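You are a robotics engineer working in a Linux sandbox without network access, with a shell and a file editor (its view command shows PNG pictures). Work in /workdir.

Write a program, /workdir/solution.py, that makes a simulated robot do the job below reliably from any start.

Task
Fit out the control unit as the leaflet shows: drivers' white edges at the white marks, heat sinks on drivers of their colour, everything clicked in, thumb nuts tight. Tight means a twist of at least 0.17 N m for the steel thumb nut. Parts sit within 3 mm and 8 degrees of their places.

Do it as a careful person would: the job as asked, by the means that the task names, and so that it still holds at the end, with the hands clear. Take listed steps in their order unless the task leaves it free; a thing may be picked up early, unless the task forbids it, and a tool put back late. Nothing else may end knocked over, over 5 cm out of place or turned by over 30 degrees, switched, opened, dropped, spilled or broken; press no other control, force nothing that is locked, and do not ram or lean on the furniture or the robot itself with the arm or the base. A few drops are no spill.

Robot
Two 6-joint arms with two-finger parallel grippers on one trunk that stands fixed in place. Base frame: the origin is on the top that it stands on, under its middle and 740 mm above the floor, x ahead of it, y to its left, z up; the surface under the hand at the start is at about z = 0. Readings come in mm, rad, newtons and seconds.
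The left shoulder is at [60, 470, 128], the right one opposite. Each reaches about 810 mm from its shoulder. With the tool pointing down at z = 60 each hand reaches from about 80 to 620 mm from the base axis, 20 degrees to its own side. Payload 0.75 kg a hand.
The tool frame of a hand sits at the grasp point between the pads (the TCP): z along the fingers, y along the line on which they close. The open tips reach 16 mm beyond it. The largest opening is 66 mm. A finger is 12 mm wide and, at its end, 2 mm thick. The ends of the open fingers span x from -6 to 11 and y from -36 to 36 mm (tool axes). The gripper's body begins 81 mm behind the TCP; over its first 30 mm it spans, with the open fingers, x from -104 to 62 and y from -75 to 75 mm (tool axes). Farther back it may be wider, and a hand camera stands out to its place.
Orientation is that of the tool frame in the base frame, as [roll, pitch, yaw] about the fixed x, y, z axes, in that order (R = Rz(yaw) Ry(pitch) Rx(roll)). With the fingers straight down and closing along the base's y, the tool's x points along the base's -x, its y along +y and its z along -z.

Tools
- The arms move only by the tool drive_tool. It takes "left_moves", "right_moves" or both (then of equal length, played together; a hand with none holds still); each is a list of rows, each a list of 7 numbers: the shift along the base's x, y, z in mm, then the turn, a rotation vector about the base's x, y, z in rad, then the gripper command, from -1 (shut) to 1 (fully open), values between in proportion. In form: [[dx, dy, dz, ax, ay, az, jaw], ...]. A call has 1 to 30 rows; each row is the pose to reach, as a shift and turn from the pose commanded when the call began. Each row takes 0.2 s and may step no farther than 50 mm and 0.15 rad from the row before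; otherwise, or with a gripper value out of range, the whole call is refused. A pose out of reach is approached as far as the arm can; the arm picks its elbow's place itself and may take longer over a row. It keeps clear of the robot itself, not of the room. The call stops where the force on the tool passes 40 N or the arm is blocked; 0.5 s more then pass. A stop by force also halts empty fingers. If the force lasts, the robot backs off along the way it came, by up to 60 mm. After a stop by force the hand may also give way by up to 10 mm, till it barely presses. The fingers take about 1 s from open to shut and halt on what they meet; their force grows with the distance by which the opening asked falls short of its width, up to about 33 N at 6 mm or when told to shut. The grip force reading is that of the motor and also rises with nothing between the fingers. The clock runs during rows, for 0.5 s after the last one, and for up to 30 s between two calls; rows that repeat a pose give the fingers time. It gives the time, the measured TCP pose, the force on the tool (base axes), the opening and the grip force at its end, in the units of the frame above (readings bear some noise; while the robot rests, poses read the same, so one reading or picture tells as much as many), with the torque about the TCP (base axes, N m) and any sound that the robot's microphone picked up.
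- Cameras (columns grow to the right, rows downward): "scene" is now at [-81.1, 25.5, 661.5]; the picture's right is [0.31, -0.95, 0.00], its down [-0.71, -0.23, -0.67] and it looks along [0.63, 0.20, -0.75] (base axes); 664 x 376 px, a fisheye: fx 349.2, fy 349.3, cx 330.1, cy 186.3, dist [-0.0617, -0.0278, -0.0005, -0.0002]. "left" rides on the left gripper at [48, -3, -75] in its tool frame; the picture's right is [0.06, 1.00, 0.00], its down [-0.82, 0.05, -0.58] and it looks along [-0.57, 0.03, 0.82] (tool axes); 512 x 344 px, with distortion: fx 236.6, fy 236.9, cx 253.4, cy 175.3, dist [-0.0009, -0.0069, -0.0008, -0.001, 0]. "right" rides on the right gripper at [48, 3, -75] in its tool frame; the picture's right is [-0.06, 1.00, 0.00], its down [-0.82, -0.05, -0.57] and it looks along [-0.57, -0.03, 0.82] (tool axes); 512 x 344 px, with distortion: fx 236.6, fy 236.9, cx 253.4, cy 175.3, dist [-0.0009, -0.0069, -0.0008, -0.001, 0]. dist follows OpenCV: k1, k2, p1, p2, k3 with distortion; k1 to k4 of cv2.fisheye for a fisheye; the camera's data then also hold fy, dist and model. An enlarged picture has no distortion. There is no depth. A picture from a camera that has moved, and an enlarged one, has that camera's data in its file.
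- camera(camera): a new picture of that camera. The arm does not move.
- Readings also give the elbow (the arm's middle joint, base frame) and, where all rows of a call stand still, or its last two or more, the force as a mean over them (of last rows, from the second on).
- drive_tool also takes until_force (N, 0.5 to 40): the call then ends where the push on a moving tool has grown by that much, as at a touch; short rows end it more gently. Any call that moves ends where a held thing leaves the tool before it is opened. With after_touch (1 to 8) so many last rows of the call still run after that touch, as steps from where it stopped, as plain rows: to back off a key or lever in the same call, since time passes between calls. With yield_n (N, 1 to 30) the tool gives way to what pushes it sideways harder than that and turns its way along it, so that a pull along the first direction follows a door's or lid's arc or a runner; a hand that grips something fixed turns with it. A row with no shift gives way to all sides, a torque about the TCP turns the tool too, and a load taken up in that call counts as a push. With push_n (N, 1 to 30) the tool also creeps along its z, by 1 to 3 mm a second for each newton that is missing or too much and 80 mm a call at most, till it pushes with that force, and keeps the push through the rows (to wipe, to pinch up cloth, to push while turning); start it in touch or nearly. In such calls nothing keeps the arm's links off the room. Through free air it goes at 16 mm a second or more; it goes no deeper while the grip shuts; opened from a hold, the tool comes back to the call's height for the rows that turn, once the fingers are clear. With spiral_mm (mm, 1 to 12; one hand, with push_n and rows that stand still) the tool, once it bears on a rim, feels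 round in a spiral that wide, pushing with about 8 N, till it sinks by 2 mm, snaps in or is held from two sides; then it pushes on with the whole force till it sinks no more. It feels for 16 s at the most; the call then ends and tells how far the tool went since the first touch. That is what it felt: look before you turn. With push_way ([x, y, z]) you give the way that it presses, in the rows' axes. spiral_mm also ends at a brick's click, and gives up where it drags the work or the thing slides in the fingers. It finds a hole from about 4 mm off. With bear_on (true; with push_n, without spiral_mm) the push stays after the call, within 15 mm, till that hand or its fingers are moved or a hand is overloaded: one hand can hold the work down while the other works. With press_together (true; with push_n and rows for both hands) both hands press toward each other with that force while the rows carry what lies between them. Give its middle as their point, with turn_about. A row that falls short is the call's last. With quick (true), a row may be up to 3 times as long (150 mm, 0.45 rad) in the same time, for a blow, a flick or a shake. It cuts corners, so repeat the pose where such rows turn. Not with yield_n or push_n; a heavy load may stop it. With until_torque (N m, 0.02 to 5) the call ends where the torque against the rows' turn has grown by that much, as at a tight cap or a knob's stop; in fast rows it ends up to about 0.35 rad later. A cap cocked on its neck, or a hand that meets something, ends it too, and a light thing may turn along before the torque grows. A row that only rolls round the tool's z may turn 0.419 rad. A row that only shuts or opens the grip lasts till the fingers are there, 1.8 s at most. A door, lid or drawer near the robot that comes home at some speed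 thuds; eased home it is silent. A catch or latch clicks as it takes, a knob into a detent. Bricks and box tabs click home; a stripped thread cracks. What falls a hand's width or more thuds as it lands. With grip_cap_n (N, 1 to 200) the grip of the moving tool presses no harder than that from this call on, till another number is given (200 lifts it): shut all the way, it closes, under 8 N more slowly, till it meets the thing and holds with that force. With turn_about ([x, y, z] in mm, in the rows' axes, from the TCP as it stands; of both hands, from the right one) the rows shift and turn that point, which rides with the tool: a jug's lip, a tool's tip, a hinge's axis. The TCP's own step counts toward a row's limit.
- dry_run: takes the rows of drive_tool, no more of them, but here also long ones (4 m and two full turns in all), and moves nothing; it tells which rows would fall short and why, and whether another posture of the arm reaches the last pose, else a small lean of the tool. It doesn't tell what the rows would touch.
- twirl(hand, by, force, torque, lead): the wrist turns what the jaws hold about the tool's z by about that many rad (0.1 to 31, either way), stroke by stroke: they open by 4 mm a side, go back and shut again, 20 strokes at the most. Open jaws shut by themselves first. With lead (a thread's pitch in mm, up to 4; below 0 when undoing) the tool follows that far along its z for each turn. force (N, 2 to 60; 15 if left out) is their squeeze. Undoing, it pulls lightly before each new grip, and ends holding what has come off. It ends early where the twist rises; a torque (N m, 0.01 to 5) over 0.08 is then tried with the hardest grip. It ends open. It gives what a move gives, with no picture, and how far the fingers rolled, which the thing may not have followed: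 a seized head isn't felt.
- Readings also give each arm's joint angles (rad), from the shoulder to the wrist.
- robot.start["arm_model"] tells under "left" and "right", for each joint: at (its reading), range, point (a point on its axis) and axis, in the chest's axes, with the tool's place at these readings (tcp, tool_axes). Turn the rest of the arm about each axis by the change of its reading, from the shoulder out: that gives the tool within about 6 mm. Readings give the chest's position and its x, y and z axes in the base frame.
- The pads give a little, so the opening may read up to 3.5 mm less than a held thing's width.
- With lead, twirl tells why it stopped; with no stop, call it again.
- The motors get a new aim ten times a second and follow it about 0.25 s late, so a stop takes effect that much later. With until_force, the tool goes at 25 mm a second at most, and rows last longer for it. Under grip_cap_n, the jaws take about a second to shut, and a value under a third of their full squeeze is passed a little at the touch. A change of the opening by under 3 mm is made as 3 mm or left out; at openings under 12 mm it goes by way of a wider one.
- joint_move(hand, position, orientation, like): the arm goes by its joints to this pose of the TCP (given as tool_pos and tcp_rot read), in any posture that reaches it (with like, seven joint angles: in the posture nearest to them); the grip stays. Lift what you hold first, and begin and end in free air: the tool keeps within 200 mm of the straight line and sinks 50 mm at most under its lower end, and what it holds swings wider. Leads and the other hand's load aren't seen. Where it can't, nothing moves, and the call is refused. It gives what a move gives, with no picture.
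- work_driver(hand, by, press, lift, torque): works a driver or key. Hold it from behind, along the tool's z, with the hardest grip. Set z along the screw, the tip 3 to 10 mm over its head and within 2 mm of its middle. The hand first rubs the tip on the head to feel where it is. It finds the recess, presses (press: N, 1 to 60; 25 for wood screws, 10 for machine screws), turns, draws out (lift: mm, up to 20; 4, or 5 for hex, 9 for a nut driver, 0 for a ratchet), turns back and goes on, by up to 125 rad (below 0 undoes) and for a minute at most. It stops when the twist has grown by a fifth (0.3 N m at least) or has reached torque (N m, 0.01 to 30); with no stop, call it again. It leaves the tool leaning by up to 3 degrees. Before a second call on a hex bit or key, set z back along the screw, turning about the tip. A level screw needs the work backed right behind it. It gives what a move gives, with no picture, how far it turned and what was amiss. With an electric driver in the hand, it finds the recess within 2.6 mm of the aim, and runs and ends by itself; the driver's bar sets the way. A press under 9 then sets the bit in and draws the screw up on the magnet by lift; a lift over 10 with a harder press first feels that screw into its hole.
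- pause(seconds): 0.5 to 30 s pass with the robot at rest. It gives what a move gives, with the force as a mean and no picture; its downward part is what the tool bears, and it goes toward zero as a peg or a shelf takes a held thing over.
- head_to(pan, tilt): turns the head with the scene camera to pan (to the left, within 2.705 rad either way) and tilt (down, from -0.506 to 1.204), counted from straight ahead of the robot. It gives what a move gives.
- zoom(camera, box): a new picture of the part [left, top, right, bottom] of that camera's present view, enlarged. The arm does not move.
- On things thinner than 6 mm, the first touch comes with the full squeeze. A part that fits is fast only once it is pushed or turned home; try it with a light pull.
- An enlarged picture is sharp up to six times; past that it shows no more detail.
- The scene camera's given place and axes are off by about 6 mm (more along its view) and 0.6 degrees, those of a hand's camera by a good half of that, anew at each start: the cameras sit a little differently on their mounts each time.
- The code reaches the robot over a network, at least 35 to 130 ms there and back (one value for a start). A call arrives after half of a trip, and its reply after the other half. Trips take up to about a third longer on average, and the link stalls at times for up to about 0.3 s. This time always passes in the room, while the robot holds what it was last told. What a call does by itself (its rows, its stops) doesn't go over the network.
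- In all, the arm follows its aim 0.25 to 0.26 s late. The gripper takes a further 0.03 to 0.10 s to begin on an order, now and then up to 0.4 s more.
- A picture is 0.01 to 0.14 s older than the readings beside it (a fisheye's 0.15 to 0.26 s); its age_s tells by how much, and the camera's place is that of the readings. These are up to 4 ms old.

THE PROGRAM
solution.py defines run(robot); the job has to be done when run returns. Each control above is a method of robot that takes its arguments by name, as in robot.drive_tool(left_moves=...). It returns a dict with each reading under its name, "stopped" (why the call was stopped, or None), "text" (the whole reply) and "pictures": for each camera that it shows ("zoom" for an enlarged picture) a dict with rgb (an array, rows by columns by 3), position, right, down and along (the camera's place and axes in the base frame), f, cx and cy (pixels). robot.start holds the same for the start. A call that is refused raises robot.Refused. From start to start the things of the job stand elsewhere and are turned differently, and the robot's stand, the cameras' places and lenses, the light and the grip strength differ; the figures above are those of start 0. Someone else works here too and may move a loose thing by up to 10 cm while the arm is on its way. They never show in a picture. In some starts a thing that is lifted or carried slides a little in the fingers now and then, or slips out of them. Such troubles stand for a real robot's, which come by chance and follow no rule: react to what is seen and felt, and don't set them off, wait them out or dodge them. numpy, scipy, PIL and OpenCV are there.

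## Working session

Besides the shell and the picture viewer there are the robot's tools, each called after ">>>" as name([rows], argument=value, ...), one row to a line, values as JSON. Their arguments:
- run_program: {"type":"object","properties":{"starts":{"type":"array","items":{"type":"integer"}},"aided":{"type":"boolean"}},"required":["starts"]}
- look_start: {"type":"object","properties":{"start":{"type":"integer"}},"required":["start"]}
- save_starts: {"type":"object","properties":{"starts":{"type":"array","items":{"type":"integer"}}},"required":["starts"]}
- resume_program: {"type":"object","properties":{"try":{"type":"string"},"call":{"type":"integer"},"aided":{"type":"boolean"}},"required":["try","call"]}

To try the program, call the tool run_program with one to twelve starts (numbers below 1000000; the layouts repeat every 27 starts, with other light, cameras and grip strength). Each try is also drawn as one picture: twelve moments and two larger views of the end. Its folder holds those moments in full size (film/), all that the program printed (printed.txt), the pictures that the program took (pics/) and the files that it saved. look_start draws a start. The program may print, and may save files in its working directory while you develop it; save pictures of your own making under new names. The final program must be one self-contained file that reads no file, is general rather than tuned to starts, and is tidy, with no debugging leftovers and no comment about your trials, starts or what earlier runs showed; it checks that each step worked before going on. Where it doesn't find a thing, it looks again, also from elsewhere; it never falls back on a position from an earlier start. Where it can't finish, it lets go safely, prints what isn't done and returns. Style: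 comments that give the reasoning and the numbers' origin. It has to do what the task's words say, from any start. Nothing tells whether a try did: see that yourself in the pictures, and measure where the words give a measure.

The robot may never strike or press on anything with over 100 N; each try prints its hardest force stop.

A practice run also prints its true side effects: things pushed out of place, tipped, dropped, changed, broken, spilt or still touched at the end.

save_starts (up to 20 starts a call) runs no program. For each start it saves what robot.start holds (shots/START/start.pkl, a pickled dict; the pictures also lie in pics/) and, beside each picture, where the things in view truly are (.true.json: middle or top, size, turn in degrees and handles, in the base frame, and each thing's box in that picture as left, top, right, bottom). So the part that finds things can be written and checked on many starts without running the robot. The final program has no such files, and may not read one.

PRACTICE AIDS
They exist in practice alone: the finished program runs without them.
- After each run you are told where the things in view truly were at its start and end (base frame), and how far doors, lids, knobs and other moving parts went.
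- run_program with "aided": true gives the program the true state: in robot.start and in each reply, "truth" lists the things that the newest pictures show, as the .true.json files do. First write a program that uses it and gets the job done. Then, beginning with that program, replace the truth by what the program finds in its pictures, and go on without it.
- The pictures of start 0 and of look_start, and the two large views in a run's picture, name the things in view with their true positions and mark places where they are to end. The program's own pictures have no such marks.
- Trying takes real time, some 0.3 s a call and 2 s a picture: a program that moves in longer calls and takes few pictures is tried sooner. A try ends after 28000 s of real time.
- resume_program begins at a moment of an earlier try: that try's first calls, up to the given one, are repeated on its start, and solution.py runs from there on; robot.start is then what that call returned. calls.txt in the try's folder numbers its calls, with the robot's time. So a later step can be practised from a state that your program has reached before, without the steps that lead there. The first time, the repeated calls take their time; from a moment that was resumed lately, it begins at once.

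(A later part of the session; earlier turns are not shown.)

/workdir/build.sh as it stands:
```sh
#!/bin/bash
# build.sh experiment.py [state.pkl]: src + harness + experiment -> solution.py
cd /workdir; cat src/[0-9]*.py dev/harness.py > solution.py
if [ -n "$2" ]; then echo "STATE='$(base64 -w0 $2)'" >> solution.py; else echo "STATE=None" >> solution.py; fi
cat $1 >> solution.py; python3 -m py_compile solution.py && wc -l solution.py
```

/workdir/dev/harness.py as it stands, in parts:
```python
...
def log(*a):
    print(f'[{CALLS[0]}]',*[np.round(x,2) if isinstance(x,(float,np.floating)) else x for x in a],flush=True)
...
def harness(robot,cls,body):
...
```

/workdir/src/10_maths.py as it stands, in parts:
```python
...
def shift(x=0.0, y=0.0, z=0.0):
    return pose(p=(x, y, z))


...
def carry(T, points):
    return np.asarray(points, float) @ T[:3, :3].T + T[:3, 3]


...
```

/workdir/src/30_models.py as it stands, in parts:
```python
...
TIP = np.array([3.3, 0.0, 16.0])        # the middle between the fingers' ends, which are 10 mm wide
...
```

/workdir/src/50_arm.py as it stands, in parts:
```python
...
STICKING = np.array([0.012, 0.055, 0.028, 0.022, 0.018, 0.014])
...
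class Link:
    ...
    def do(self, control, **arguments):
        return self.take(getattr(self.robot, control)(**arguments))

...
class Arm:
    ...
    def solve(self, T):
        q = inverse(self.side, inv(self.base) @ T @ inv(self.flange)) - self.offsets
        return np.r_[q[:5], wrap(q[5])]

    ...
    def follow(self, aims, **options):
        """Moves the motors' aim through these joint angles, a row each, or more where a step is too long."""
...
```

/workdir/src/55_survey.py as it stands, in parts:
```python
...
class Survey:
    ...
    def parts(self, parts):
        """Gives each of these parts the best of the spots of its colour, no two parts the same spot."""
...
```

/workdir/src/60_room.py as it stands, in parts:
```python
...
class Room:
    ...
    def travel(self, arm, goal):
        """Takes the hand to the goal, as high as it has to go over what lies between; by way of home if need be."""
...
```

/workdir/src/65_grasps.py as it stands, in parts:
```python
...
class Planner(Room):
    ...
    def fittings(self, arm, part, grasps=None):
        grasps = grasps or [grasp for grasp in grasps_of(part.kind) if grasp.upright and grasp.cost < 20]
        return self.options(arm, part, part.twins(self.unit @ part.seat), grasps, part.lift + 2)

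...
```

```bash
cd /workdir && cat src/70_skills.py src/90_job.py dev/x_drv.py
```

```text
# ------------------------------------------------------------------ seeing, taking and fitting a part

GOOD = 0.45     # least share of its edges that a thing must show to count as seen; true fits show 0.6 to 0.9


class Worker(Planner):
    def near(self, point, distance, but=None):
        return [(shape, T) for shape, T in self.bodies(but) if shape.distance(carry(inv(T), [point]))[0] < distance]

    def see_loose(self, arm, part, spread):
        """Finds a loose part within so many mm of where it is thought to be."""
        middle = carry(part.T, part.shape.middle)
        view, hand = arm.look(middle, part.shape.radius + spread + 4), arm.bodies()
        for shape, T in self.racks.items():
            if spread > 15 and nearest(middle[None], [(shape, T)]) < 40:
                others = [(p.shape, p.T) for p in self.parts if p.T is not None and not p.fitted]
                found = fit(view, shape, T, stiffness([6, 6, 1.5, 0.3, 0.3, 2], T[:3, :3]), 6, others + hand, hand)
                log('  rack', found.score, found.count, gap(T, found.T))
                if found.score > GOOD and found.count > 60:
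                    self.racks[shape] = flat(*found.T[:2, 3], yaw_of(found.T))
        known = self.near(middle, 100, but=part)
        propped = nearest(middle[None], known) < part.shape.radius + 5
        sigmas = [4, 4, 4, 10, 10, 10] if propped else [4, 4, 1.5, 1, 1, 10]
        best = None
        for guesses in ([part.T], part.usual_poses(middle), part.any_poses(middle))[spread > 15:]:
            if best and best.score > (0.7 if propped else 0.55):
                break
            found = locate(view, part.shape, guesses, spread, sigmas, known, hand)
            for _ in range(2):
                found.T = fit(view, part.shape, found.T, stiffness(sigmas, found.T[:3, :3]), 1.0, known + hand, hand).T
            found.score = fit(view, part.shape, found.T, stiffness([0.1] * 6), 0.1, known + hand, hand).score
            log('  see', part.name, len(guesses), found.score, found.share, carry(found.T, part.shape.middle), 'moved', carry(found.T, part.shape.middle) - middle,
                'tilt', np.arccos(np.abs(found.T[2, :3]).max()) / DEG)
            best = max(best or found, found, key=lambda f: f.score)
            sigmas = sigmas if len(guesses) == 1 else [4, 4, 4, 12, 12, 12]
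        if best.score < GOOD or best.share < 0.08:
            return False
        part.T = part.turned_like(best.T, part.T)
        return True

    def see_held(self, arm, view, others=()):
        """Finds how the part sits between the fingers, which have centred it and lined it up with their pads."""
        part, T, hand = arm.held, arm.T, arm.bodies()[:1]
        closing = arm.grip[:3, arm.grasp.axis]
        expected = arm.grip.copy()
        if part.kind != 'nut':
            expected[:3, :3] = rotation(np.cross(closing, [0, np.sign(closing[1]), 0])) @ arm.grip[:3, :3]
        expected[1, 3] = 0
        prior = stiffness([2, 0.4, 1, 1.5, 4, 1.5], expected[:3, :3])
        known = [*self.near(T[:3, 3], 150), *others]
        found = fit(view, part.shape, T @ expected, prior, 2.0, known + hand, hand)
        if found.score < 0.55:
            guesses = [T @ shift(*TIP) @ pose(ry(a * DEG)) @ shift(*-TIP) @ expected for a in range(-40, 41, 8)]
            again = locate(view, part.shape, guesses, 8, [3, 3, 3, 6, 6, 6], known, hand, level=False)
            again = fit(view, part.shape, again.T, prior / 9, 1.0, known + hand, hand)
            found = again if again.score > found.score + 0.05 else found
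        log('  held', part.name, found.score, found.count, gap(inv(arm.grip), inv(found.T) @ T) / [1, 1, 1, DEG, DEG, DEG], 'opening', arm.opening)
        if found.score < 0.3:
            raise Trouble(f'the {part.name} is not in the {arm.side} hand')
        arm.grip = part.turned_like(inv(T) @ found.T, arm.grip)

    def see_unit(self, arm, view):
        """Finds the unit from the piece of it in the view."""
        expected, hand = flat(*self.unit[:2, 3], yaw_of(self.unit)), arm.bodies()
        found = fit(view, UNIT, self.unit, stiffness([3, 3, 0.7, 0.2, 0.2, 1]), 2.5, self.fitted() + hand, hand, expected, 1000)
        log('  unit', found.score, found.count, gap(self.unit, found.T) / [1, 1, 1, DEG, DEG, DEG], 'z', found.T[2, 3])
        if found.score < GOOD:
            raise Trouble('the unit is not where it was')
        self.unit = found.T

    def close_on(self, arm, part, T, grasp, look):
        """Brings the open fingers round the part at T and shuts them. look() gives its pose from close by."""
        # The tips stop 3 mm short of the part's nearest corner for the last look.
        short = TIP[2] - carry(inv(grasp.T), part.shape.corners)[:, 2].min() + 3
        for _ in range(3):
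            arm.settle(pulled_back(T @ grasp.T, short), (T @ grasp.T)[:3, 2], 0.6, 3)
            T = look()
            miss = gap(arm.T @ shift(*TIP), pulled_back(T @ grasp.T, short) @ shift(*TIP))
            if norm(miss[:2]) < 1.0 and norm(miss[3:]) < 2.5 * DEG:
                break
        start, opening = arm.T, arm.opening
        depth = (carry(T @ grasp.T, TIP) - carry(start, TIP)) @ start[:3, 2]
        arm.glide([pulled_back(start, -d) for d in [*np.linspace(0, depth, int(depth / 4) + 2)[1:], depth]])
        log('  at part', gap(T @ grasp.T, arm.T) / [1, 1, 1, DEG, DEG, DEG], arm.reading('force'))
        arm.open_to(0)
        log('  shut', arm.opening, arm.reading('gripper_force'), gap(T @ grasp.T, arm.T) / [1, 1, 1, DEG, DEG, DEG])
        if not max(grasp.width - 4.5, 1) < arm.opening < grasp.width + 2:
            shut = arm.opening
            self.let_go(arm, opening, -start[:3, 2])
            raise Trouble(f'the fingers shut to {shut} mm on the {part.name}')
        arm.held, arm.grasp, arm.grip, part.T = part, grasp, inv(arm.T) @ T, None

    def take(self, option, part):
        arm, grasp = option.arm, option.grasp

        def look(spread=4):
            if not self.see_loose(arm, part, spread):
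                raise Trouble(f'the {part.name} is not where it was')
            return part.T

        part.T = option.T
        self.park(self.other(arm))
        arm.open_to(min(option.opening + 20, 66))
        self.travel(arm, arm.solve(arm.within_reach(pulled_back(part.T @ grasp.T, 45))))
        arm.follow([arm.aim] * 2)
        look(25)
        arm.open_to(option.opening)
        self.close_on(arm, part, part.T, grasp, look)
        start = arm.T
        arm.glide([shift(z=z) @ start for z in (2, 5, 9, 15, 25)])
        self.see_held(arm, arm.look(carry(arm.T @ arm.grip, part.shape.corners), 5))

    def let_go(self, arm, opening, way):
        """Opens the fingers and draws them off along way."""
        arm.open_to(opening)
        arm.held, start = None, arm.T
        arm.glide([shift(*way * d) @ start for d in (2, 5, 9, 15, 25, 40)])

    def lay_down(self, option):
        arm, part = option.arm, option.arm.held

        def target(height):
            return shift(z=height) @ option.T @ inv(arm.grip)

        self.travel(arm, arm.solve(arm.within_reach(target(30))))
        self.see_held(arm, arm.look(carry(arm.T @ arm.grip, part.shape.corners), 5))
        arm.settle(target(8), -UP, 2.0, 2)
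        start = arm.T
        lowest = min(carry(start @ arm.grip, part.shape.corners)[:, 2].min(), carry(start, hand_points(round(arm.opening))[0])[:, 2].min())
        arm.glide([shift(z=-d) @ start for d in (lowest / 2, lowest, lowest)])
        part.T = option.T
        self.let_go(arm, option.opening, UP)

    def hand_over(self, giver, meeting, option):
        """The other hand takes the part from the giver at the meeting pose, by the option's grasp."""
        part, taker, grasp = giver.held, option.arm, option.grasp
        error = EYE     # the two arms' calibrations differ by a little

        def look(spread):
            nonlocal error
            expected = error @ giver.T @ giver.grip
            view, own = taker.look(carry(expected, part.shape.middle), part.shape.radius + spread + 8), taker.bodies()
            theirs, held = giver.bodies()
            found = fit(view, theirs[0], error @ theirs[1], stiffness([spread] * 3 + [0.5] * 3), spread, [(part.shape, expected), *own], own)
            log('  giver', found.score, found.count, gap(error @ theirs[1], found.T) / [1, 1, 1, DEG, DEG, DEG])
            if found.score > 0.35:
                error = found.T @ inv(theirs[1])
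            hands = [(theirs[0], error @ theirs[1]), *own]
            found = fit(view, part.shape, error @ held[1], stiffness([1, 1, 1, 1.5, 1.5, 1.5]), 2, hands, hands)
            log('  given', found.score, found.count, gap(error @ held[1], found.T) / [1, 1, 1, DEG, DEG, DEG])
            if found.score < 0.3:
                raise Trouble(f'the {taker.side} hand does not see the {part.name}')
            return found.T

        self.travel(giver, giver.solve(meeting @ inv(giver.grip)))
        giver.follow([giver.aim] * 3)
        self.see_held(giver, giver.look(carry(giver.T @ giver.grip, part.shape.corners), 5))
        taker.open_to(max(grasp.width + 12, 15))
        T = giver.T @ giver.grip
        self.travel(taker, taker.solve(pulled_back(T @ grasp.T, 55)))
        taker.follow([taker.aim] * 2)
        self.close_on(taker, part, look(6), grasp, lambda: look(2))
        self.let_go(giver, giver.grasp.width + 12, -giver.T[:3, 2])
        taker.glide([pulled_back(taker.T, d) for d in (5, 15, 30)])
        self.see_held(taker, taker.look(carry(taker.T @ taker.grip, part.shape.corners), 5))

    def line_up(self, arm, seat):
        """Brings the held part to just above its seat, which is given in the unit's frame."""
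        part = arm.held

        def target(height):
            return self.unit @ shift(z=height) @ seat @ inv(arm.grip)

        def look():
            view = arm.look(carry(self.unit @ seat, [(0, 0, 0), (0, 0, part.lift + 10)]), part.shape.radius + 14)
            self.see_unit(arm, view)
            self.see_held(arm, view)

        self.park(self.other(arm))
        self.travel(arm, arm.solve(arm.within_reach(target(part.lift + 25))))
        for _ in range(5):
            arm.settle(target(part.lift), -UP, 0.3, 3)
            look()
            miss = gap(self.unit @ shift(z=part.lift) @ seat, arm.T @ arm.grip)
            log('  miss', miss / [1, 1, 1, DEG, DEG, DEG])
            if norm(miss[:2]) + abs(miss[5]) * part.shape.radius < 0.55 and norm(miss[3:5]) < 1.5 * DEG:
                break

# ------------------------------------------------------------------ the job

class Job(Worker):
    def advance(self, part):
        """Takes the part to its seat, or to a place from which that can be done."""
        if part.T is None:
            raise Trouble(f'the {part.name} is not in view')
        fittings = [option for arm in self.arms for option in self.fittings(arm, part)]
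        route = self.route(part, part.T, fittings)
        if route is None:
            detour = self.detour(part, fittings)
            if detour is None:
                raise Trouble(f'there is no way to bring the {part.name} to its place')
            log('DETOUR', part.name, detour[0].arm.side, detour[1].T[:2, 3])
            self.take(detour[0], part)
            self.lay_down(detour[1])
            return
        taking, meeting, fitting = route
        log('ROUTE', part.name, taking.arm.side, taking.grasp.axis, taking.grasp.cost, taking.cost, None if meeting is None else meeting[:3, 3], fitting.arm.side, fitting.grasp.cost, fitting.cost)
        seat = inv(self.unit) @ fitting.T
        self.take(taking, part)
        if meeting is not None:
            self.hand_over(taking.arm, meeting, fitting)
        self.line_up(fitting.arm, seat)
        self.push_home(fitting, seat)

    def install(self, part):
        for _ in range(5):
            try:
                self.advance(part)
            except Trouble as trouble:
                log('TROUBLE', trouble)
                if any(arm.held for arm in self.arms):
                    raise
                self.survey()
            if part.fitted:
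                return
        raise Trouble(f'the {part.name} is not fitted')
SC=[1,1,1,DEG,DEG,DEG]
def push_home(room,f,seat):
        arm=f.arm; part=arm.held
        room.link.do('pause',seconds=.5); checkpoint(room,'lined up')
        def show(s): log(s,gap(room.unit@seat,arm.T@arm.grip)/SC,arm.reading('force'),arm.opening)
        start=arm.T; h=(inv(room.unit@seat)@arm.T@arm.grip)[2,3]
        for d in (3,5,7,h):
            arm.glide([shift(z=-d)@start]); show(f'down {d}')
        base=arm.aim; P=carry(arm.T@arm.grip,(0,0,0))
        for F in (5,10,15,20,25,30):
            r=arm.follow([base+arm.leaning(-UP*F,P)]*2); show(f'F {F}')
        arm.follow([base]*2); show('eased')
        arm.open_to(f.opening); show('open'); arm.held=None; part.fitted=True
        start=arm.T
        for z in (3,8,16,30):
            arm.glide([shift(z=z)@start]); show(f'up {z}')
        view=arm.look(carry(room.unit@seat,(0,0,5)),30); room.see_unit(arm,view)
        r=fit(view,part.shape,room.unit@seat,stiffness([2,2,3,5,5,5]),2,[(UNIT,room.unit)]+arm.bodies(),arm.bodies()); log('result',r.score,gap(room.unit@seat,r.T)/SC)
        room.link.do('pause',seconds=.5); checkpoint(room,'done')
Job.push_home=push_home
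def body(room):
    a=room.arms[0]
    r=room.link.robot.dry_run(**a.rows(a.aim,[a.aim+(a.solve(pose(DOWN,(170,440,20)))-a.aim)*k for k in(.3,.6,.9,1)])); print({k:v for k,v in r.items()})
    for k in (1,8): room.install(room.parts[k])
def run(robot): harness(robot,Job,body)
```

```bash
cd /workdir && cut -c1-400 runs/015_start0/printed.txt | head -120; tail -5 runs/015_start0/calls.txt | cut -c1-200
```

```text
[74] TEXT ["left hand would fall short: row 3, 4 (row 3: the arm would meet the robot's body; short by 29.0 mm and 0.262 rad; no clear posture reaches the last pose from here)"]
{'stopped': None, 'text': "left hand would fall short: row 3, 4 (row 3: the arm would meet the robot's body; short by 29.0 mm and 0.262 rad; no clear posture reaches the last pose from here)", 'left hand would fall short': "row 3, 4 (row 3: the arm would meet the robot's body; short by 29.0 mm and 0.262 rad; no clear posture reaches the last pose from here)", 'pictures': {}}
[74] ROUTE green driver left 0 0.0 0.28 None left 0.0 0.08
[75]   travel left 1 39 30
[79]   see green driver 24 0.0 -0.94 [370.99 471.07   6.65] moved [31.77 27.01 -0.34] tilt 0.0
[79]   see green driver 570 0.0 -0.88 [370.93 468.45  15.33] moved [31.71 24.39  8.34] tilt 30.0
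[79] TROUBLE the green driver is not where it was
[79]   travel left 1 11 30
[94] ROUTE green driver left 0 0.0 0.23 None left 0.0 0.08
[95]   travel left 1 15 30
[98]   see green driver 24 0.67 0.66 [390.19 502.91   9.62] moved [-1.36 -1.55  2.63] tilt 0.54
[100]     settle [-1.51 -0.85  4.77] [ 0.48 -0.35  0.09] [ 7.15 18.6  -5.88 -9.66 -5.74 14.51]
[101]     settle [-0.02  0.11  0.37] [-0.08  0.16  0.01] [  6.09  17.57  -2.93  -8.3  -10.68  12.79]
[102]   see green driver 1 0.7 0.67 [390.1  503.59   7.51] moved [-0.09  0.68 -2.11] tilt 0.58
[103]   at part [ 0.17 -0.16  0.59  0.15  0.23 -0.14] [1.3, 0.9, 3.3]
[104]   shut 16.8 32.6 [-0.77  0.2   0.84 -0.01 -0.15 -0.16]
[106]   held green driver 0.63 437 [ 0.27 -0.44 -0.74 -0.6   0.27  0.69] opening 16.8
[106]   travel left 1 22 20.1
[110]     settle [-0.83 -1.86 -3.25] [-0.71  1.34 -0.52] [ -1.17   6.11   6.08  17.97 -15.3   -9.54]
[111]     settle [-0.2   0.32 -2.96] [0.19 0.06 0.02] [ -0.69   2.32   2.47  16.28 -11.04  -8.18]
[112]     settle [0.13 0.76 0.98] [-0.18 -0.3   0.2 ] [-1.17  9.68 -6.92 14.52 -3.09 -4.68]
[113]   unit 0.79 353 [ 0.12  0.17 -0.01 -0.11  0.01 -0.03] z -0.01
[113]   held green driver 0.57 426 [-0.14  0.11  0.39  0.2  -0.32 -0.06] opening 16.8
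[113]   miss [-0.39 -0.81  2.02  0.14  0.47  0.17]
[114]     settle [ 0.24 -0.91 -0.62] [-0.15  0.19  0.03] [-2.08  5.73 -2.14 18.78 -4.3  -5.97]
[115]     settle [-0.28  0.92 -0.69] [0.25 0.18 0.08] [-2.6   3.98 -1.49 17.97 -8.51 -4.9 ]
[116]     settle [ 0.58 -0.19  1.68] [-0.2  -0.26 -0.2 ] [-2.78  8.06 -2.82 17.16 -5.59 -8.36]
[117]   unit 0.78 360 [-0.08 -0.09 -0.24  0.01  0.02  0.02] z -0.25
[117]   held green driver 0.55 426 [ 0.01 -0.02  0.03 -0.03 -0.11  0.01] opening 16.8
[117]   miss [-0.64  0.55  2.15  0.18  0.19 -0.17]
[118]     settle [-1.04  0.26 -1.79] [ 0.2  -0.08 -0.18] [-0.17  8.59 -9.94 13.55 -0.59 -8.01]
[119]     settle [ 0.49  0.92 -1.39] [0.02 0.28 0.2 ] [-3.55  5.62 -9.47 16.9  -1.66 -8.65]
[120]     settle [ 0.61 -0.67  2.35] [-0.04 -0.16 -0.04] [-2.8   6.24 -2.55 15.34 -6.8  -8.35]
[121]   unit 0.78 366 [-0.05 -0.    0.13 -0.02 -0.   -0.02] z -0.12
[121]   held green driver 0.55 427 [ 0.    0.02 -0.05  0.07  0.18 -0.05] opening 16.8
[121]   miss [-0.64  0.92  2.55  0.48  0.34 -0.04]
[122]     settle [-0.41  0.15  0.83] [-0.07  0.   -0.17] [ -2.74   9.14  -4.74  16.2   -6.65 -11.49]
[123]     settle [ 0.25 -0.66 -1.67] [0.01 0.   0.33] [-2.23  5.06 -3.38 16.09 -4.1  -5.16]
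[124]     settle [-1.09 -0.1   1.3 ] [ 0.14  0.2  -0.17] [ -0.88   5.34   0.54  17.01 -12.51  -6.99]
[125]   unit 0.78 358 [ 0.19 -0.04 -0.01  0.02 -0.02  0.  ] z -0.13
[125]   held green driver 0.56 423 [-0.96 -0.    0.24 -0.09  3.09 -0.22] opening 16.8
[125]   miss [ 0.84  0.36  1.71  3.15 -0.3  -0.38]
[126]     settle [ 1.16 -0.55 -0.04] [-0.23 -0.13 -0.17] [ -2.18   4.66   1.8   17.86  -8.4  -11.3 ]
[127]     settle [-0.1   2.28 -1.02] [ 0.22 -0.03 -0.17] [ -3.78   8.59  -8.77  14.7   -4.06 -14.95]
[128]     settle [-0.46 -2.06  1.58] [-0.28 -0.19 -0.17] [ -0.69  10.22  -6.09  15.52  -2.63 -14.91]
[129]   unit 0.78 368 [-0.22  0.03  0.02  0.02  0.01  0.02] z -0.11
[129]   held green driver 0.57 423 [ 0.07  0.03 -0.1   0.18 -0.28  0.01] opening 16.8
[129]   miss [ 0.29  2.18  1.86  0.15  0.34 -0.07]
[130] CHECKPOINT lined up
[131] down 3 [ 0.19  1.95  7.17 -0.1   0.27 -0.15] [0.7, -1.5, 3.2] 16.8
[132] down 5 [ 0.58  1.79  6.17 -0.01  0.36 -0.04] [5.4, -5.3, 14.0] 16.8
[133] down 7 [ 0.57  1.5   5.91  0.33  0.66 -0.07] [4.0, -4.9, 16.2] 16.8
[134] down 9.773238811959096 [ 0.45  1.44  5.89  0.14  0.79 -0.12] [-1.7, 0.7, 15.8] 16.8
[135] TEXT ['heard: snap']
[135] F 5 [ 0.27 -0.79 -0.67 -0.17  0.35 -0.01] [-2.3, 2.1, 13.5] 16.8
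[136] F 10 [ 0.18 -0.79 -0.67 -0.17  0.35  0.1 ] [-1.9, 4.9, 18.1] 16.8
[137] F 15 [ 0.2  -0.97 -0.67 -0.09  0.27  0.13] [3.6, -0.7, 24.4] 16.8
[138] F 20 [ 0.25 -1.01 -0.66  0.09  0.06  0.31] [3.3, -1.5, 30.3] 16.8
[139] STOPPED drive_tool stopped in row 2 (left hand): the force on the tool passed its limit at 40 N (the readings are from after the stop); the commanded pose is now the measured one
[139] TROUBLE stopped in row 2 (left hand): the force on the tool passed its limit at 40 N (the readings are from after the stop); the commanded pose is now the measured one
Traceback (most recent call last):
  File "solution.py", line 1676, in harness
    body(room)
    ~~~~^^^^^^
  File "solution.py", line 1703, in body
    for k in (1,8): room.install(room.parts[k])
                    ~~~~~~~~~~~~^^^^^^^^^^^^^^^
  File "solution.py", line 1610, in install
    self.advance(part)
    ~~~~~~~~~~~~^^^^^^
  File "solution.py", line 1605, in advance
    self.push_home(fitting, seat)
    ~~~~~~~~~~~~~~^^^^^^^^^^^^^^^
  File "solution.py", line 1690, in push_home
    r=arm.follow([base+arm.leaning(-UP*F,P)]*2); show(f'F {F}')
  File "solution.py", line 1642, in follow
    r=_follow(self,aims,**o); MOVES.append((CALLS[0],self.side,self.aim.copy(),self.q.copy(),self.lead.copy(),self.reading('force'),self.offsets)); return r
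  File "solution.py", line 853, in follow
    raise Stopped(reply['stopped'])
<run_path>.Stopped: stopped in row 2 (left hand): the force on the tool passed its limit at 40 N (the readings are from after the stop); the commanded pose is now the measured one

[139] END real 87.55 cpu 12.63 sim 239.6
135 235.4 s drive_tool
136 236.4 s drive_tool
137 237.4 s drive_tool
138 238.5 s drive_tool
139 239.6 s drive_tool
```

```bash
cd /workdir && cat src/40_vision.py src/45_search.py
```

```text
# ------------------------------------------------------------------ fitting shapes to pictures

# On log colours: shadows change all three channels alike, so brightness counts less than hue.
HUE_FIRST = 1.5 * np.eye(3) - np.full((3, 3), 1.0 / 3)


class View:
    """A picture without distortion and the pose T of its camera (x right, y down, z along the view).

    tint is the camera's colour cast; the exposure is the picture's own, and the mat in it tells that.
    """

    def __init__(self, picture, T, tint=None):
        self.rgb = cv2.GaussianBlur(picture['rgb'].astype(np.float32), (0, 0), 0.8)
        self.height, self.width = self.rgb.shape[:2]
        self.f, self.centre, self.T = picture['f'], np.array([picture['cx'], picture['cy']]), T
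        cast_on_mat = np.log(self.rgb[::6, ::6].reshape(-1, 3) + 1) - np.log(PAINT_RGB[0])
        level = cast_on_mat.mean(1)
        hue = cast_on_mat - level[:, None]
        if tint is None:
            tint = np.zeros(3)
            for width in (0.2, 0.15, 0.1, 0.06, 0.04):
                weight = np.exp(-((hue - tint) ** 2).sum(1) / width ** 2) * (level > -0.6)
                tint = weight @ hue / (weight.sum() + 1e-9)
        on_mat = (np.linalg.norm(hue - tint, axis=1) < 0.06) & (level > -0.7)
        self.tint, self.gain = tint, np.exp(tint + (np.percentile(level[on_mat], 65) if on_mat.mean() > 0.03 else 0.1))

    @property
    def origin(self):
        return self.T[:3, 3]

    def project(self, points):
        X = (points - self.origin) @ self.T[:3, :3]
        return self.centre + self.f * X[..., :2] / np.maximum(X[..., 2:], 1e-3)

    def rays(self, pixels):
        return unit(np.c_[(pixels - self.centre) / self.f, np.ones(len(pixels))]) @ self.T[:3, :3].T

    def inside(self, pixels, border=0.0):
        return ((pixels >= border) & (pixels <= [self.width - 1 - border, self.height - 1 - border])).all(-1)

    def scale(self, point):
        """Pixels per mm at that point."""
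        return self.f / max(1.0, (point - self.origin) @ self.T[:3, 2])

    def sample(self, pixels, image=None):
        pixels = np.asarray(pixels, np.float32)
        return cv2.remap(self.rgb if image is None else image, pixels[..., 0], pixels[..., 1], cv2.INTER_LINEAR,
                         borderMode=cv2.BORDER_REPLICATE)


class Outline:
    """The edge points of a shape at pose T that a view should show, and the colour step expected at each."""

    def __init__(self, view, shape, T, others=(), most=700, blind=()):
        R = T[:3, :3]
        P = carry(T, shape.edge_at)
        sight = (P - view.origin) @ R
        front_a, front_b = (sight * shape.face_a).sum(1) < 0, (sight * shape.face_b).sum(1) < 0
        drawn = (front_a != front_b) | (front_a & shape.edge_sharp)
        index = np.flatnonzero(drawn & view.inside(view.project(P), 4) & ((P - view.origin) @ view.T[:3, 2] > 10))
        index = index[np.linspace(0, len(index) - 1, min(len(index), 2 * most)).astype(int)]
        P, n = P[index], len(index)
        at = view.project(P)
        along = unit(view.project(P + 0.1 * shape.edge_way[index] @ R.T) - at)
        across = np.c_[-along[:, 1], along[:, 0]]
        # One ray at the edge tells whether it is hidden; one to each side tells what it separates.
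        rays = view.rays(np.vstack([at, at + 1.5 * across, at - 1.5 * across]))
        depth, paint, normal, body = cast([(shape, T), *others], view.origin, rays)
        colour = np.log(shaded(paint, normal) + 10)
        a, b = slice(n, 2 * n), slice(2 * n, None)
        self.crease = (paint[a] == paint[b]) & (body[a] == body[b])
        keep = (depth[:n] > np.linalg.norm(P - view.origin, axis=1) - 0.15) & ((body[a] == 0) | (body[b] == 0))
        keep &= ~self.crease | ((normal[a] * normal[b]).sum(1) < 0.85)
        # Where the outline of what hides the shape is itself unsure, stay a few pixels away from it.
        if blind and n:
            for side in (-6, 6):
                for way in (across, along):
                    keep &= cast(blind, view.origin, view.rays(at + side * way))[0] > np.linalg.norm(P - view.origin, axis=1) + 3
        self.index, self.points, self.across = index[keep], shape.edge_at[index[keep]], across[keep]
        self.crease, self.change = self.crease[keep], ((colour[a] - colour[b]) @ HUE_FIRST)[keep]
        self.rim = ((body[a] == 0) != (body[b] == 0))[keep]

    def match(self, view, T, reach):
        """Looks up to reach pixels across each edge for its colour step: pixel, offset and strength (0 to 1)."""
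        at = view.project(carry(T, self.points))
        stride = max(1.0, reach / 12)
        count = int(np.ceil(reach / stride)) + 2
        offsets = np.arange(-count, count + 1) * stride
        line = view.sample(at[:, None] + offsets[:, None] * self.across[:, None])
        rise = ((line[:, 2:] - line[:, :-2]) / (line.mean(1, keepdims=True) + 10)) @ HUE_FIRST
        size = np.linalg.norm(rise, axis=2)
        answer = (rise * unit(self.change)[:, None]).sum(2)
        answer *= np.clip(answer / (size + 1e-6) * 1.4, 0, 1)
        # Which of two faces of one colour is the brighter depends on the lamps: either sign counts there.
        unsigned = self.crease | (np.linalg.norm(self.change, axis=1) < 0.15)
        answer[unsigned] = size[unsigned]
        enough = np.where(unsigned, 0.12, np.clip(0.3 * np.linalg.norm(self.change, axis=1), 0.08, 0.3))[:, None]
        before, mid, after = answer[:, :-2], answer[:, 1:-1], answer[:, 2:]
        offsets = offsets[2:-2]
        merit = np.tanh(mid / enough) * ((mid >= before) & (mid > after)) * np.exp(-0.7 * (offsets / reach) ** 2)
        rows, k = np.arange(len(at)), merit.argmax(1)
        before, mid, after = before[rows, k], mid[rows, k], after[rows, k]
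        fine = np.clip(0.5 * (before - after) / np.minimum(before - 2 * mid + after, -1e-6), -1, 1)
        strength = np.tanh(np.maximum(mid - 0.02, 0) / enough[:, 0]) * (merit[rows, k] > 0)
        return at, offsets[k] + fine * stride, strength


def pixel_slopes(view, T, points, across):
    """How far each edge moves across itself in the picture for a small step of the pose T."""
    X = (carry(T, points) - view.origin) @ view.T[:3, :3]
    slope = np.c_[across, -(across * X[:, :2]).sum(1) / X[:, 2]] * (view.f / X[:, 2:])
    slope = slope @ view.T[:3, :3].T @ T[:3, :3]
    return np.c_[slope, np.cross(points, slope)]


class Fit:
    """A pose T, the share of the expected edges found there, their number, and T's information matrix."""

    def __init__(self, T, score=0.0, count=0, info=np.zeros((6, 6))):
        self.T, self.score, self.count, self.info = T, score, count, info


def stiffness(sigmas, axes=np.eye(3)):
    """Information matrix of spreads (3 in mm, 3 in degrees) that are given along the rows of axes."""
    A = np.kron(np.eye(2), axes)
    return A.T @ np.diag(1 / (np.array(sigmas, float) * [1, 1, 1, DEG, DEG, DEG]) ** 2) @ A


def adjoint(T):
    """Takes a small step in the axes of pose T to the same motion as a step of the frame that T is given in."""
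    R = T[:3, :3]
    return np.block([[R, np.cross(T[:3, 3], R.T).T], [np.zeros((3, 3)), R]])


def fit(view, shape, T, prior, reach=2.0, others=(), blind=(), expected=None, most=700):
    """Pulls the shape's edges onto the picture's, from up to reach mm away.

    prior is an information matrix in the shape's axes that ties the pose to expected (T if left out).
    """
    expected = T if expected is None else expected
    reach = float(np.clip(reach * view.scale(carry(T, shape.middle)), 3, 60))
    reaches = [reach]
    while reaches[-1] > 2.5:
        reaches.append(max(2.5, reaches[-1] * 0.6))
    for reach in reaches + [2.0]:
        outline = Outline(view, shape, T, others, most, blind)
        if len(outline.points) < 12:
            return Fit(T)
        at, offset, strength = outline.match(view, T, reach)
        # Creases of bevels lie close together and mislead from afar; neighbouring points err alike,
        # so all together count as some 60 independent ones.
        trust = np.where(outline.crease, 0.15 if reach > 5 else 0.5, 1.0)
        spread = max(0.4, reach / 5)
        for _ in range(4):
            miss = offset + ((at - view.project(carry(T, outline.points))) * outline.across).sum(1)
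            weight = trust * strength / (1 + (miss / (1.5 * spread)) ** 2) ** 2 * min(1, 60 / len(miss)) / spread ** 2
            J = pixel_slopes(view, T, outline.points, outline.across)
            info = J.T @ (J * weight[:, None])
            T = T @ step(np.linalg.solve(info + prior, J.T @ (weight * miss) + prior @ gap(T, expected)))
    score = (trust * np.minimum(1, 1.5 * strength) * np.exp(-(miss / 1.2) ** 2)).sum() / trust.sum()
    return Fit(T, score, len(miss), info)


# ------------------------------------------------------------------ searching for shapes by their colours

# How bright a face may be, against its paint: one that looks up, and one that is upright or in a shadow.
SHADES = np.array([[0.62, 0.8, 1.0, 1.25], [0.28, 0.4, 0.56, 0.78]])


def likeness(colours, gain):
    """How well each colour fits each paint, lit and shaded, from 0 to 1: shape (..., paints, 2)."""
    expected = np.log(np.minimum(255, PAINT_RGB[:, None, None] * SHADES[..., None] * gain) + 12).reshape(-1, 3)
    grey = np.ones(3) / np.sqrt(3)
    hue = expected - np.log(gain)
    hue -= hue.mean(1, keepdims=True)
    strength = np.linalg.norm(hue, axis=1, keepdims=True)
    along = unit(hue + [1e-3, 0, -1e-3])
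    # Gloss washes a colour out but hardly shifts its hue, hence the wider spread along it.
    axes = np.stack([along / (0.06 + 0.25 * strength), np.cross(grey, along) / (0.06 + 0.08 * strength),
                     np.broadcast_to(grey / 0.35, along.shape)], 1).astype(np.float32)
    centres, costs = (axes @ expected[..., None]).astype(np.float32), []
    for some in np.array_split(np.log(colours.reshape(-1, 3).astype(np.float32) + 12), colours.size // 12000 + 1):
        miss = axes @ some.T - centres
        costs.append((miss * miss).sum(1).reshape(2 * len(PAINTS), SHADES.shape[1], -1).min(1).T)
    return np.exp(-np.vstack(costs) / 2).reshape(*colours.shape[:-1], len(PAINTS), 2)


def grown(mask, cells):
    size = 2 * int(round(cells)) + 1
    return cv2.dilate(mask.astype(np.uint8), cv2.getStructuringElement(cv2.MORPH_ELLIPSE, (size, size))) > 0


class Patch:
    """A square of cells round a point of a view, and for each paint what a cell gains from being of that paint
    rather than the mat or one of the known bodies, whose places may be off by doubt mm."""

    def __init__(self, view, centre, radius, spread, known, doubt):
        self.view, self.centre, self.cell = view, centre, max(radius / 20, (radius + spread) / 70)
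        self.half, self.rim = int((radius + spread) / self.cell) + 4, int(radius / self.cell) + 3
        sight = unit(centre - view.origin)
        right = unit(np.cross(view.T[:3, 1], sight))
        k = np.arange(-self.half, self.half + 1) * self.cell
        self.points = centre + k[None, :, None] * right + k[:, None, None] * np.cross(sight, right)
        self.rays = unit(self.points - view.origin)
        at = view.project(self.points)
        blur = 0.35 * self.cell * view.scale(centre)
        like = likeness(np.mean([view.sample(at + blur * np.array(corner)) for corner in itertools.product((-1, 0, 1), repeat=2)], 0), view.gain)
        depth, paint, _, body = (a.reshape(len(k), len(k), *a.shape[1:]) for a in cast(known, view.origin, self.rays.reshape(-1, 3)))
        ground = like[..., 0, :].max(2)
        for p in np.unique(paint[body >= 0]):
            ground = np.maximum(ground, like[..., p, :].max(2) * grown((paint == p) & (body >= 0), doubt / self.cell))
        self.open = view.inside(at) & ~grown(depth < norm(centre - view.origin) - radius, 1)
        self.gain = (like - ground[..., None, None]) * self.open[..., None, None]

    def stencil(self, shape, T, window):
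        """Weights on the gains: the shape's faces, and against them its main paint in a band outside it."""
        rays = self.rays[window]
        _, paint, normal, body = cast([(shape, T)], self.view.origin, rays.reshape(-1, 3))
        face = np.where(body < 0, -1, 2 * paint + (normal[:, 2] < 0.55)).reshape(rays.shape[:2])
        gain, inside = self.gain.reshape(*self.open.shape, -1), face >= 0
        beyond = -np.clip(self.gain[..., shape.solids[0].paint, :].max(2), 0, 1)
        return [(gain[..., f], face == f) for f in np.unique(face[inside])] + [(beyond, grown(inside, 3) & ~grown(inside, 0.6))], inside

    def best_place(self, shape, T, level):
        """Slides the shape, which T has at the patch's centre, to where it gains most: gain (mm2) and pose."""
        window = (slice(self.half - self.rim, self.half + self.rim + 1),) * 2
        total = sum(cv2.matchTemplate(np.ascontiguousarray(gain, np.float32), mask.astype(np.float32), cv2.TM_CCORR)
                    for gain, mask in self.stencil(shape, T, window)[0])
        row, column = np.unravel_index(total.argmax(), total.shape)
        way = self.points[row + self.rim, column + self.rim] - self.view.origin
        way = way * ((self.centre - self.view.origin)[2] / way[2] if level else 1)
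        return total.max() * self.cell ** 2, shift(*(self.view.origin + way - self.centre)) @ T

    def judge(self, shape, T):
        """The gain (mm2) of the shape at T, and its share of the shape's visible area."""
        layers, inside = self.stencil(shape, T, (slice(None),) * 2)
        total = sum(gain[mask].sum() for gain, mask in layers)
        return total * self.cell ** 2, total / max((inside & self.open).sum(), 0.3 * inside.sum(), 1)


def merit(found):
    return found.gain * (0.05 + found.score)


def locate(view, shape, guesses, spread, sigmas, known=(), blind=(), doubt=3.0, level=True, tries=4):
    """The best fit of a shape that lies within spread mm of one of the guesses, which share their place.

    sigmas say how far the edges may pull it from there, in the base frame's axes. With level, it is slid along
    the table rather than across the view. The fit also carries the gain and share of its colours.
    """
    known = [*known, *blind]
    centre = carry(guesses[0], shape.middle)
    for spread in [spread] + [shape.radius / 3] * bool(spread > 0.1 * norm(centre - view.origin)):
        patch, found = Patch(view, centre, shape.radius, spread, known, doubt), []
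        for T in guesses:
            lift = np.array([0, 0, carry(T, shape.middle)[2] - centre[2]]) * level
            sight = unit(centre - view.origin)
            along = sight * lift[2] / min(sight[2], -0.2)
            found.append(patch.best_place(shape, shift(*(centre + along - carry(T, shape.middle))) @ T, level))
        found.sort(key=lambda entry: -entry[0])
        centre = carry(found[0][1], shape.middle)
        guesses = [T for _, T in found[:max(12, len(found) // 8)]]
    fits = []
    for _, T in found[:tries]:
        prior = stiffness(sigmas, T[:3, :3])
        result = fit(view, shape, T, prior, 2.5 * patch.cell, known, blind, most=250)
        result.gain, result.share = patch.judge(shape, result.T)
        fits.append(result)
    return max(fits, key=merit)
```

```bash
cd /workdir && cat > dev/an2.py <<'E'
import pickle,sys,numpy as np
np.set_printoptions(precision=1,suppress=True,linewidth=200)
d=pickle.load(open(sys.argv[1]+'/dev.pkl','rb'))
a,b=int(sys.argv[2]),int(sys.argv[3])
for c,side,aim,q,lead,F,off in d['moves']:
    if a<=c<=b: print(c,side[0],'aim',aim*1000,'q',q*1000,'lag',(aim-q)*1000,F)
E
python3 dev/an2.py runs/015_start0 98 139; sed -n 105,112p runs/015_start0/calls.txt
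```

```text
99 l aim [   74.6    64.   2049.2    69.2  1073.3 -1422.7] q [   69.8    49.5  2051.1    80.   1083.2 -1427.1] lag [  4.8  14.5  -2.  -10.8  -9.9   4.4] [-1.5, 0.4, 2.1]
100 l aim [   98.    127.3  2095.2    27.3   970.5 -1359.7] q [   90.8   108.7  2101.1    37.    976.2 -1374.2] lag [ 7.2 18.6 -5.9 -9.7 -5.7 14.5] [0.7, -0.4, 3.8]
101 l aim [  105.1   145.9  2089.3    17.7   964.8 -1345.1] q [   99.    128.3  2092.2    26.    975.5 -1357.9] lag [  6.1  17.6  -2.9  -8.3 -10.7  12.8] [1.1, 0.5, 4.4]
103 l aim [  105.    172.1  2104.6    17.6   923.3 -1345.1] q [   99.7   154.2  2109.5    26.1   929.3 -1357.3] lag [ 5.3 17.9 -5.  -8.5 -5.9 12.2] [1.3, 0.9, 3.3]
104 l aim [  105.    172.1  2104.6    17.6   923.3 -1345.1] q [   98.4   155.2  2109.2    35.    930.6 -1364.6] lag [  6.6  16.9  -4.6 -17.4  -7.3  19.4] [0.5, -0.4, 6.2]
105 l aim [  104.9    84.8  2055.4    17.3  1018.8 -1344.8] q [   98.7    96.6  2072.6    30.   1020.7 -1359.4] lag [  6.2 -11.8 -17.3 -12.7  -1.9  14.6] [-0.5, -0.7, -5.4]
109 l aim [-816.7  572.4 1162.3   49.  1449.3  841.7] q [-809.5  569.4 1174.3   37.  1456.3  845.5] lag [ -7.2   3.1 -12.   11.9  -7.1  -3.9] [-7.6, 7.8, -2.5]
110 l aim [-810.1  608.7 1212.    40.9 1367.2  853.6] q [-808.9  602.6 1205.9   22.9 1382.5  863.1] lag [ -1.2   6.1   6.1  18.  -15.3  -9.5] [1.5, -3.4, 11.1]
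111 l aim [-817.4  597.2 1221.    67.2 1362.6  831.3] q [-816.7  594.9 1218.6   50.9 1373.6  839.4] lag [ -0.7   2.3   2.5  16.3 -11.   -8.2] [0.8, -0.8, 2.7]
112 l aim [-816.9  593.4 1217.4   65.5 1366.8  832.6] q [-815.7  583.8 1224.3   51.  1369.9  837.3] lag [-1.2  9.7 -6.9 14.5 -3.1 -4.7] [1.2, -2.1, 2.9]
114 l aim [-816.1  602.2 1207.1   58.7 1374.   838.1] q [-814.   596.4 1209.3   39.9 1378.3  844.1] lag [-2.1  5.7 -2.1 18.8 -4.3 -6. ] [1.3, -1.9, 2.9]
115 l aim [-817.   598.2 1211.9   63.  1372.8  836.8] q [-814.4  594.2 1213.4   45.  1381.3  841.7] lag [-2.6  4.  -1.5 18.  -8.5 -4.9] [-2.5, 2.3, 1.8]
116 l aim [-817.5  596.5 1212.6   62.2 1368.6  837.9] q [-814.7  588.4 1215.4   45.  1374.2  846.2] lag [-2.8  8.1 -2.8 17.2 -5.6 -8.4] [1.5, -0.7, 3.2]
118 l aim [-817.1  598.8 1215.1   60.6 1367.1  835. ] q [-817.   590.3 1225.    47.  1367.7  843. ] lag [-0.2  8.6 -9.9 13.6 -0.6 -8. ] [-1.9, 2.0, 1.6]
119 l aim [-814.5  599.4 1208.    56.9 1372.1  835.3] q [-811.   593.7 1217.4   40.  1373.8  844. ] lag [-3.6  5.6 -9.5 16.9 -1.7 -8.7] [-4.6, 5.3, 0.2]
120 l aim [-817.9  596.4 1208.4   60.3 1371.   834.7] q [-815.1  590.2 1211.    45.  1377.8  843.1] lag [-2.8  6.2 -2.5 15.3 -6.8 -8.4] [2.8, -1.5, 3.3]
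122 l aim [-817.7  599.7 1210.1   60.2 1372.   833.6] q [-815.   590.6 1214.8   44.  1378.6  845.1] lag [ -2.7   9.1  -4.7  16.2  -6.7 -11.5] [1.4, -1.8, 3.1]
123 l aim [-817.6  602.6 1207.9   61.1 1372.1  830.5] q [-815.4  597.6 1211.2   45.  1376.2  835.7] lag [-2.2  5.1 -3.4 16.1 -4.1 -5.2] [-1.5, 1.2, 0.7]
124 l aim [-817.1  598.6 1209.2   60.9 1374.7  836.8] q [-816.2  593.2 1208.7   43.9 1387.2  843.8] lag [ -0.9   5.3   0.5  17.  -12.5  -7. ] [0.8, -2.2, 4.0]
126 l aim [-832.1  630.8 1159.3   99.8 1427.   807.7] q [-829.9  626.2 1157.5   81.9 1435.4  819. ] lag [ -2.2   4.7   1.8  17.9  -8.4 -11.3] [1.1, -1.4, 3.1]
127 l aim [-833.4  630.1 1160.5  100.6 1431.2  803.4] q [-829.6  621.5 1169.3   85.9 1435.2  818.4] lag [ -3.8   8.6  -8.8  14.7  -4.1 -15. ] [-2.5, 2.6, 0.9]
128 l aim [-835.   634.1 1150.    97.5 1435.5  799.8] q [-834.3  623.8 1156.1   82.  1438.1  814.7] lag [ -0.7  10.2  -6.1  15.5  -2.6 -14.9] [0.1, -2.0, 2.8]
131 l aim [-834.9  636.5 1155.9   97.6 1427.1  799.4] q [-833.4  629.1 1157.5   81.9 1433.5  814.8] lag [ -1.5   7.4  -1.6  15.6  -6.3 -15.4] [0.7, -1.5, 3.2]
132 l aim [-835.5  634.7 1167.2   97.8 1415.7  798.9] q [-833.7  626.8 1164.9   82.  1426.4  812.2] lag [ -1.8   8.    2.3  15.8 -10.8 -13.3] [5.4, -5.3, 14.0]
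133 l aim [-835.7  637.  1174.8   98.  1405.7  800.8] q [-833.3  619.4 1178.6   82.  1412.1  812.6] lag [ -2.4  17.6  -3.8  16.   -6.4 -11.8] [4.0, -4.9, 16.2]
134 l aim [-836.3  649.1 1173.9   98.3 1402.5  801.9] q [-834.7  620.3 1177.1   86.  1413.6  811.3] lag [ -1.6  28.8  -3.2  12.3 -11.1  -9.4] [-1.7, 0.7, 15.8]
135 l aim [-835.7  658.7 1180.2   92.6 1401.5  801.9] q [-830.5  627.9 1186.3   84.1 1405.7  813.4] lag [ -5.3  30.7  -6.1   8.5  -4.3 -11.5] [-2.3, 2.1, 13.5]
136 l aim [-835.2  668.2 1186.4   88.8 1400.4  801.9] q [-830.3  628.3 1185.6   83.9 1406.2  811.7] lag [-4.9 39.9  0.8  4.9 -5.8 -9.8] [-1.9, 4.9, 18.1]
137 l aim [-834.6  677.8 1192.6   84.2 1399.3  801.8] q [-829.3  627.8 1186.5   82.  1405.8  812.6] lag [ -5.3  50.    6.2   2.3  -6.5 -10.8] [3.6, -0.7, 24.4]
138 l aim [-834.   687.4 1198.9   80.6 1398.3  801.8] q [-827.2  627.6 1186.5   77.  1405.9  812.8] lag [ -6.9  59.8  12.4   3.5  -7.6 -10.9] [3.3, -1.5, 30.3]
105 183.7 s drive_tool
106 183.8 s zoom
107 188.7 s drive_tool
108 193.3 s drive_tool
109 194.2 s drive_tool
110 196.4 s drive_tool
111 198.6 s drive_tool
112 200.9 s drive_tool
```

```bash
cd /workdir && cat > dev/x_fric.py <<'E'
def body(room):
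    a=room.arms[0]; part=room.parts[1]
    f=room.fittings(a,part)[0]
    T=shift(z=60)@f.T@f.grasp.T
    room.travel(a,a.solve(T)); goal=a.solve(T)
    def show(s): log(s,'lag',(a.aim-a.q)*1000,'dq',(a.q-goal)*1000,'tip',carry(a.T,TIP)-carry(T,TIP))
    turning=np.array([1,1,1,-1,-1,1.])
    for name,ks in (('fast',(0.4,0.75,1,1,1)),('slow',(0.4,0.65,0.8,0.9,0.96,1,1,1)),('crawl',(.3,.5,.6,.7,.76,.82,.87,.91,.94,.97,.99,1,1))):
        for i in range(5):
            w=goal-turning*1.3*STICKING
            a.follow([w,w,*(w+(goal-w)*k for k in ks)]); show(name)
    for i in range(4):
        room.link.do('pause',seconds=.5); show('pause')
    for i in range(12):
        a.follow([a.aim+turning*0.0015]); show('step1.5')
    for i in range(8):
        a.follow([a.aim+turning*0.004]); show('step4')
    for i in range(20):
        a.follow([a.aim-turning*0.003]); show('back3')
def run(robot): harness(robot,Job,body)
E
./build.sh dev/x_fric.py runs/013_start0/state_73.pkl
```

```text
1699 solution.py
```

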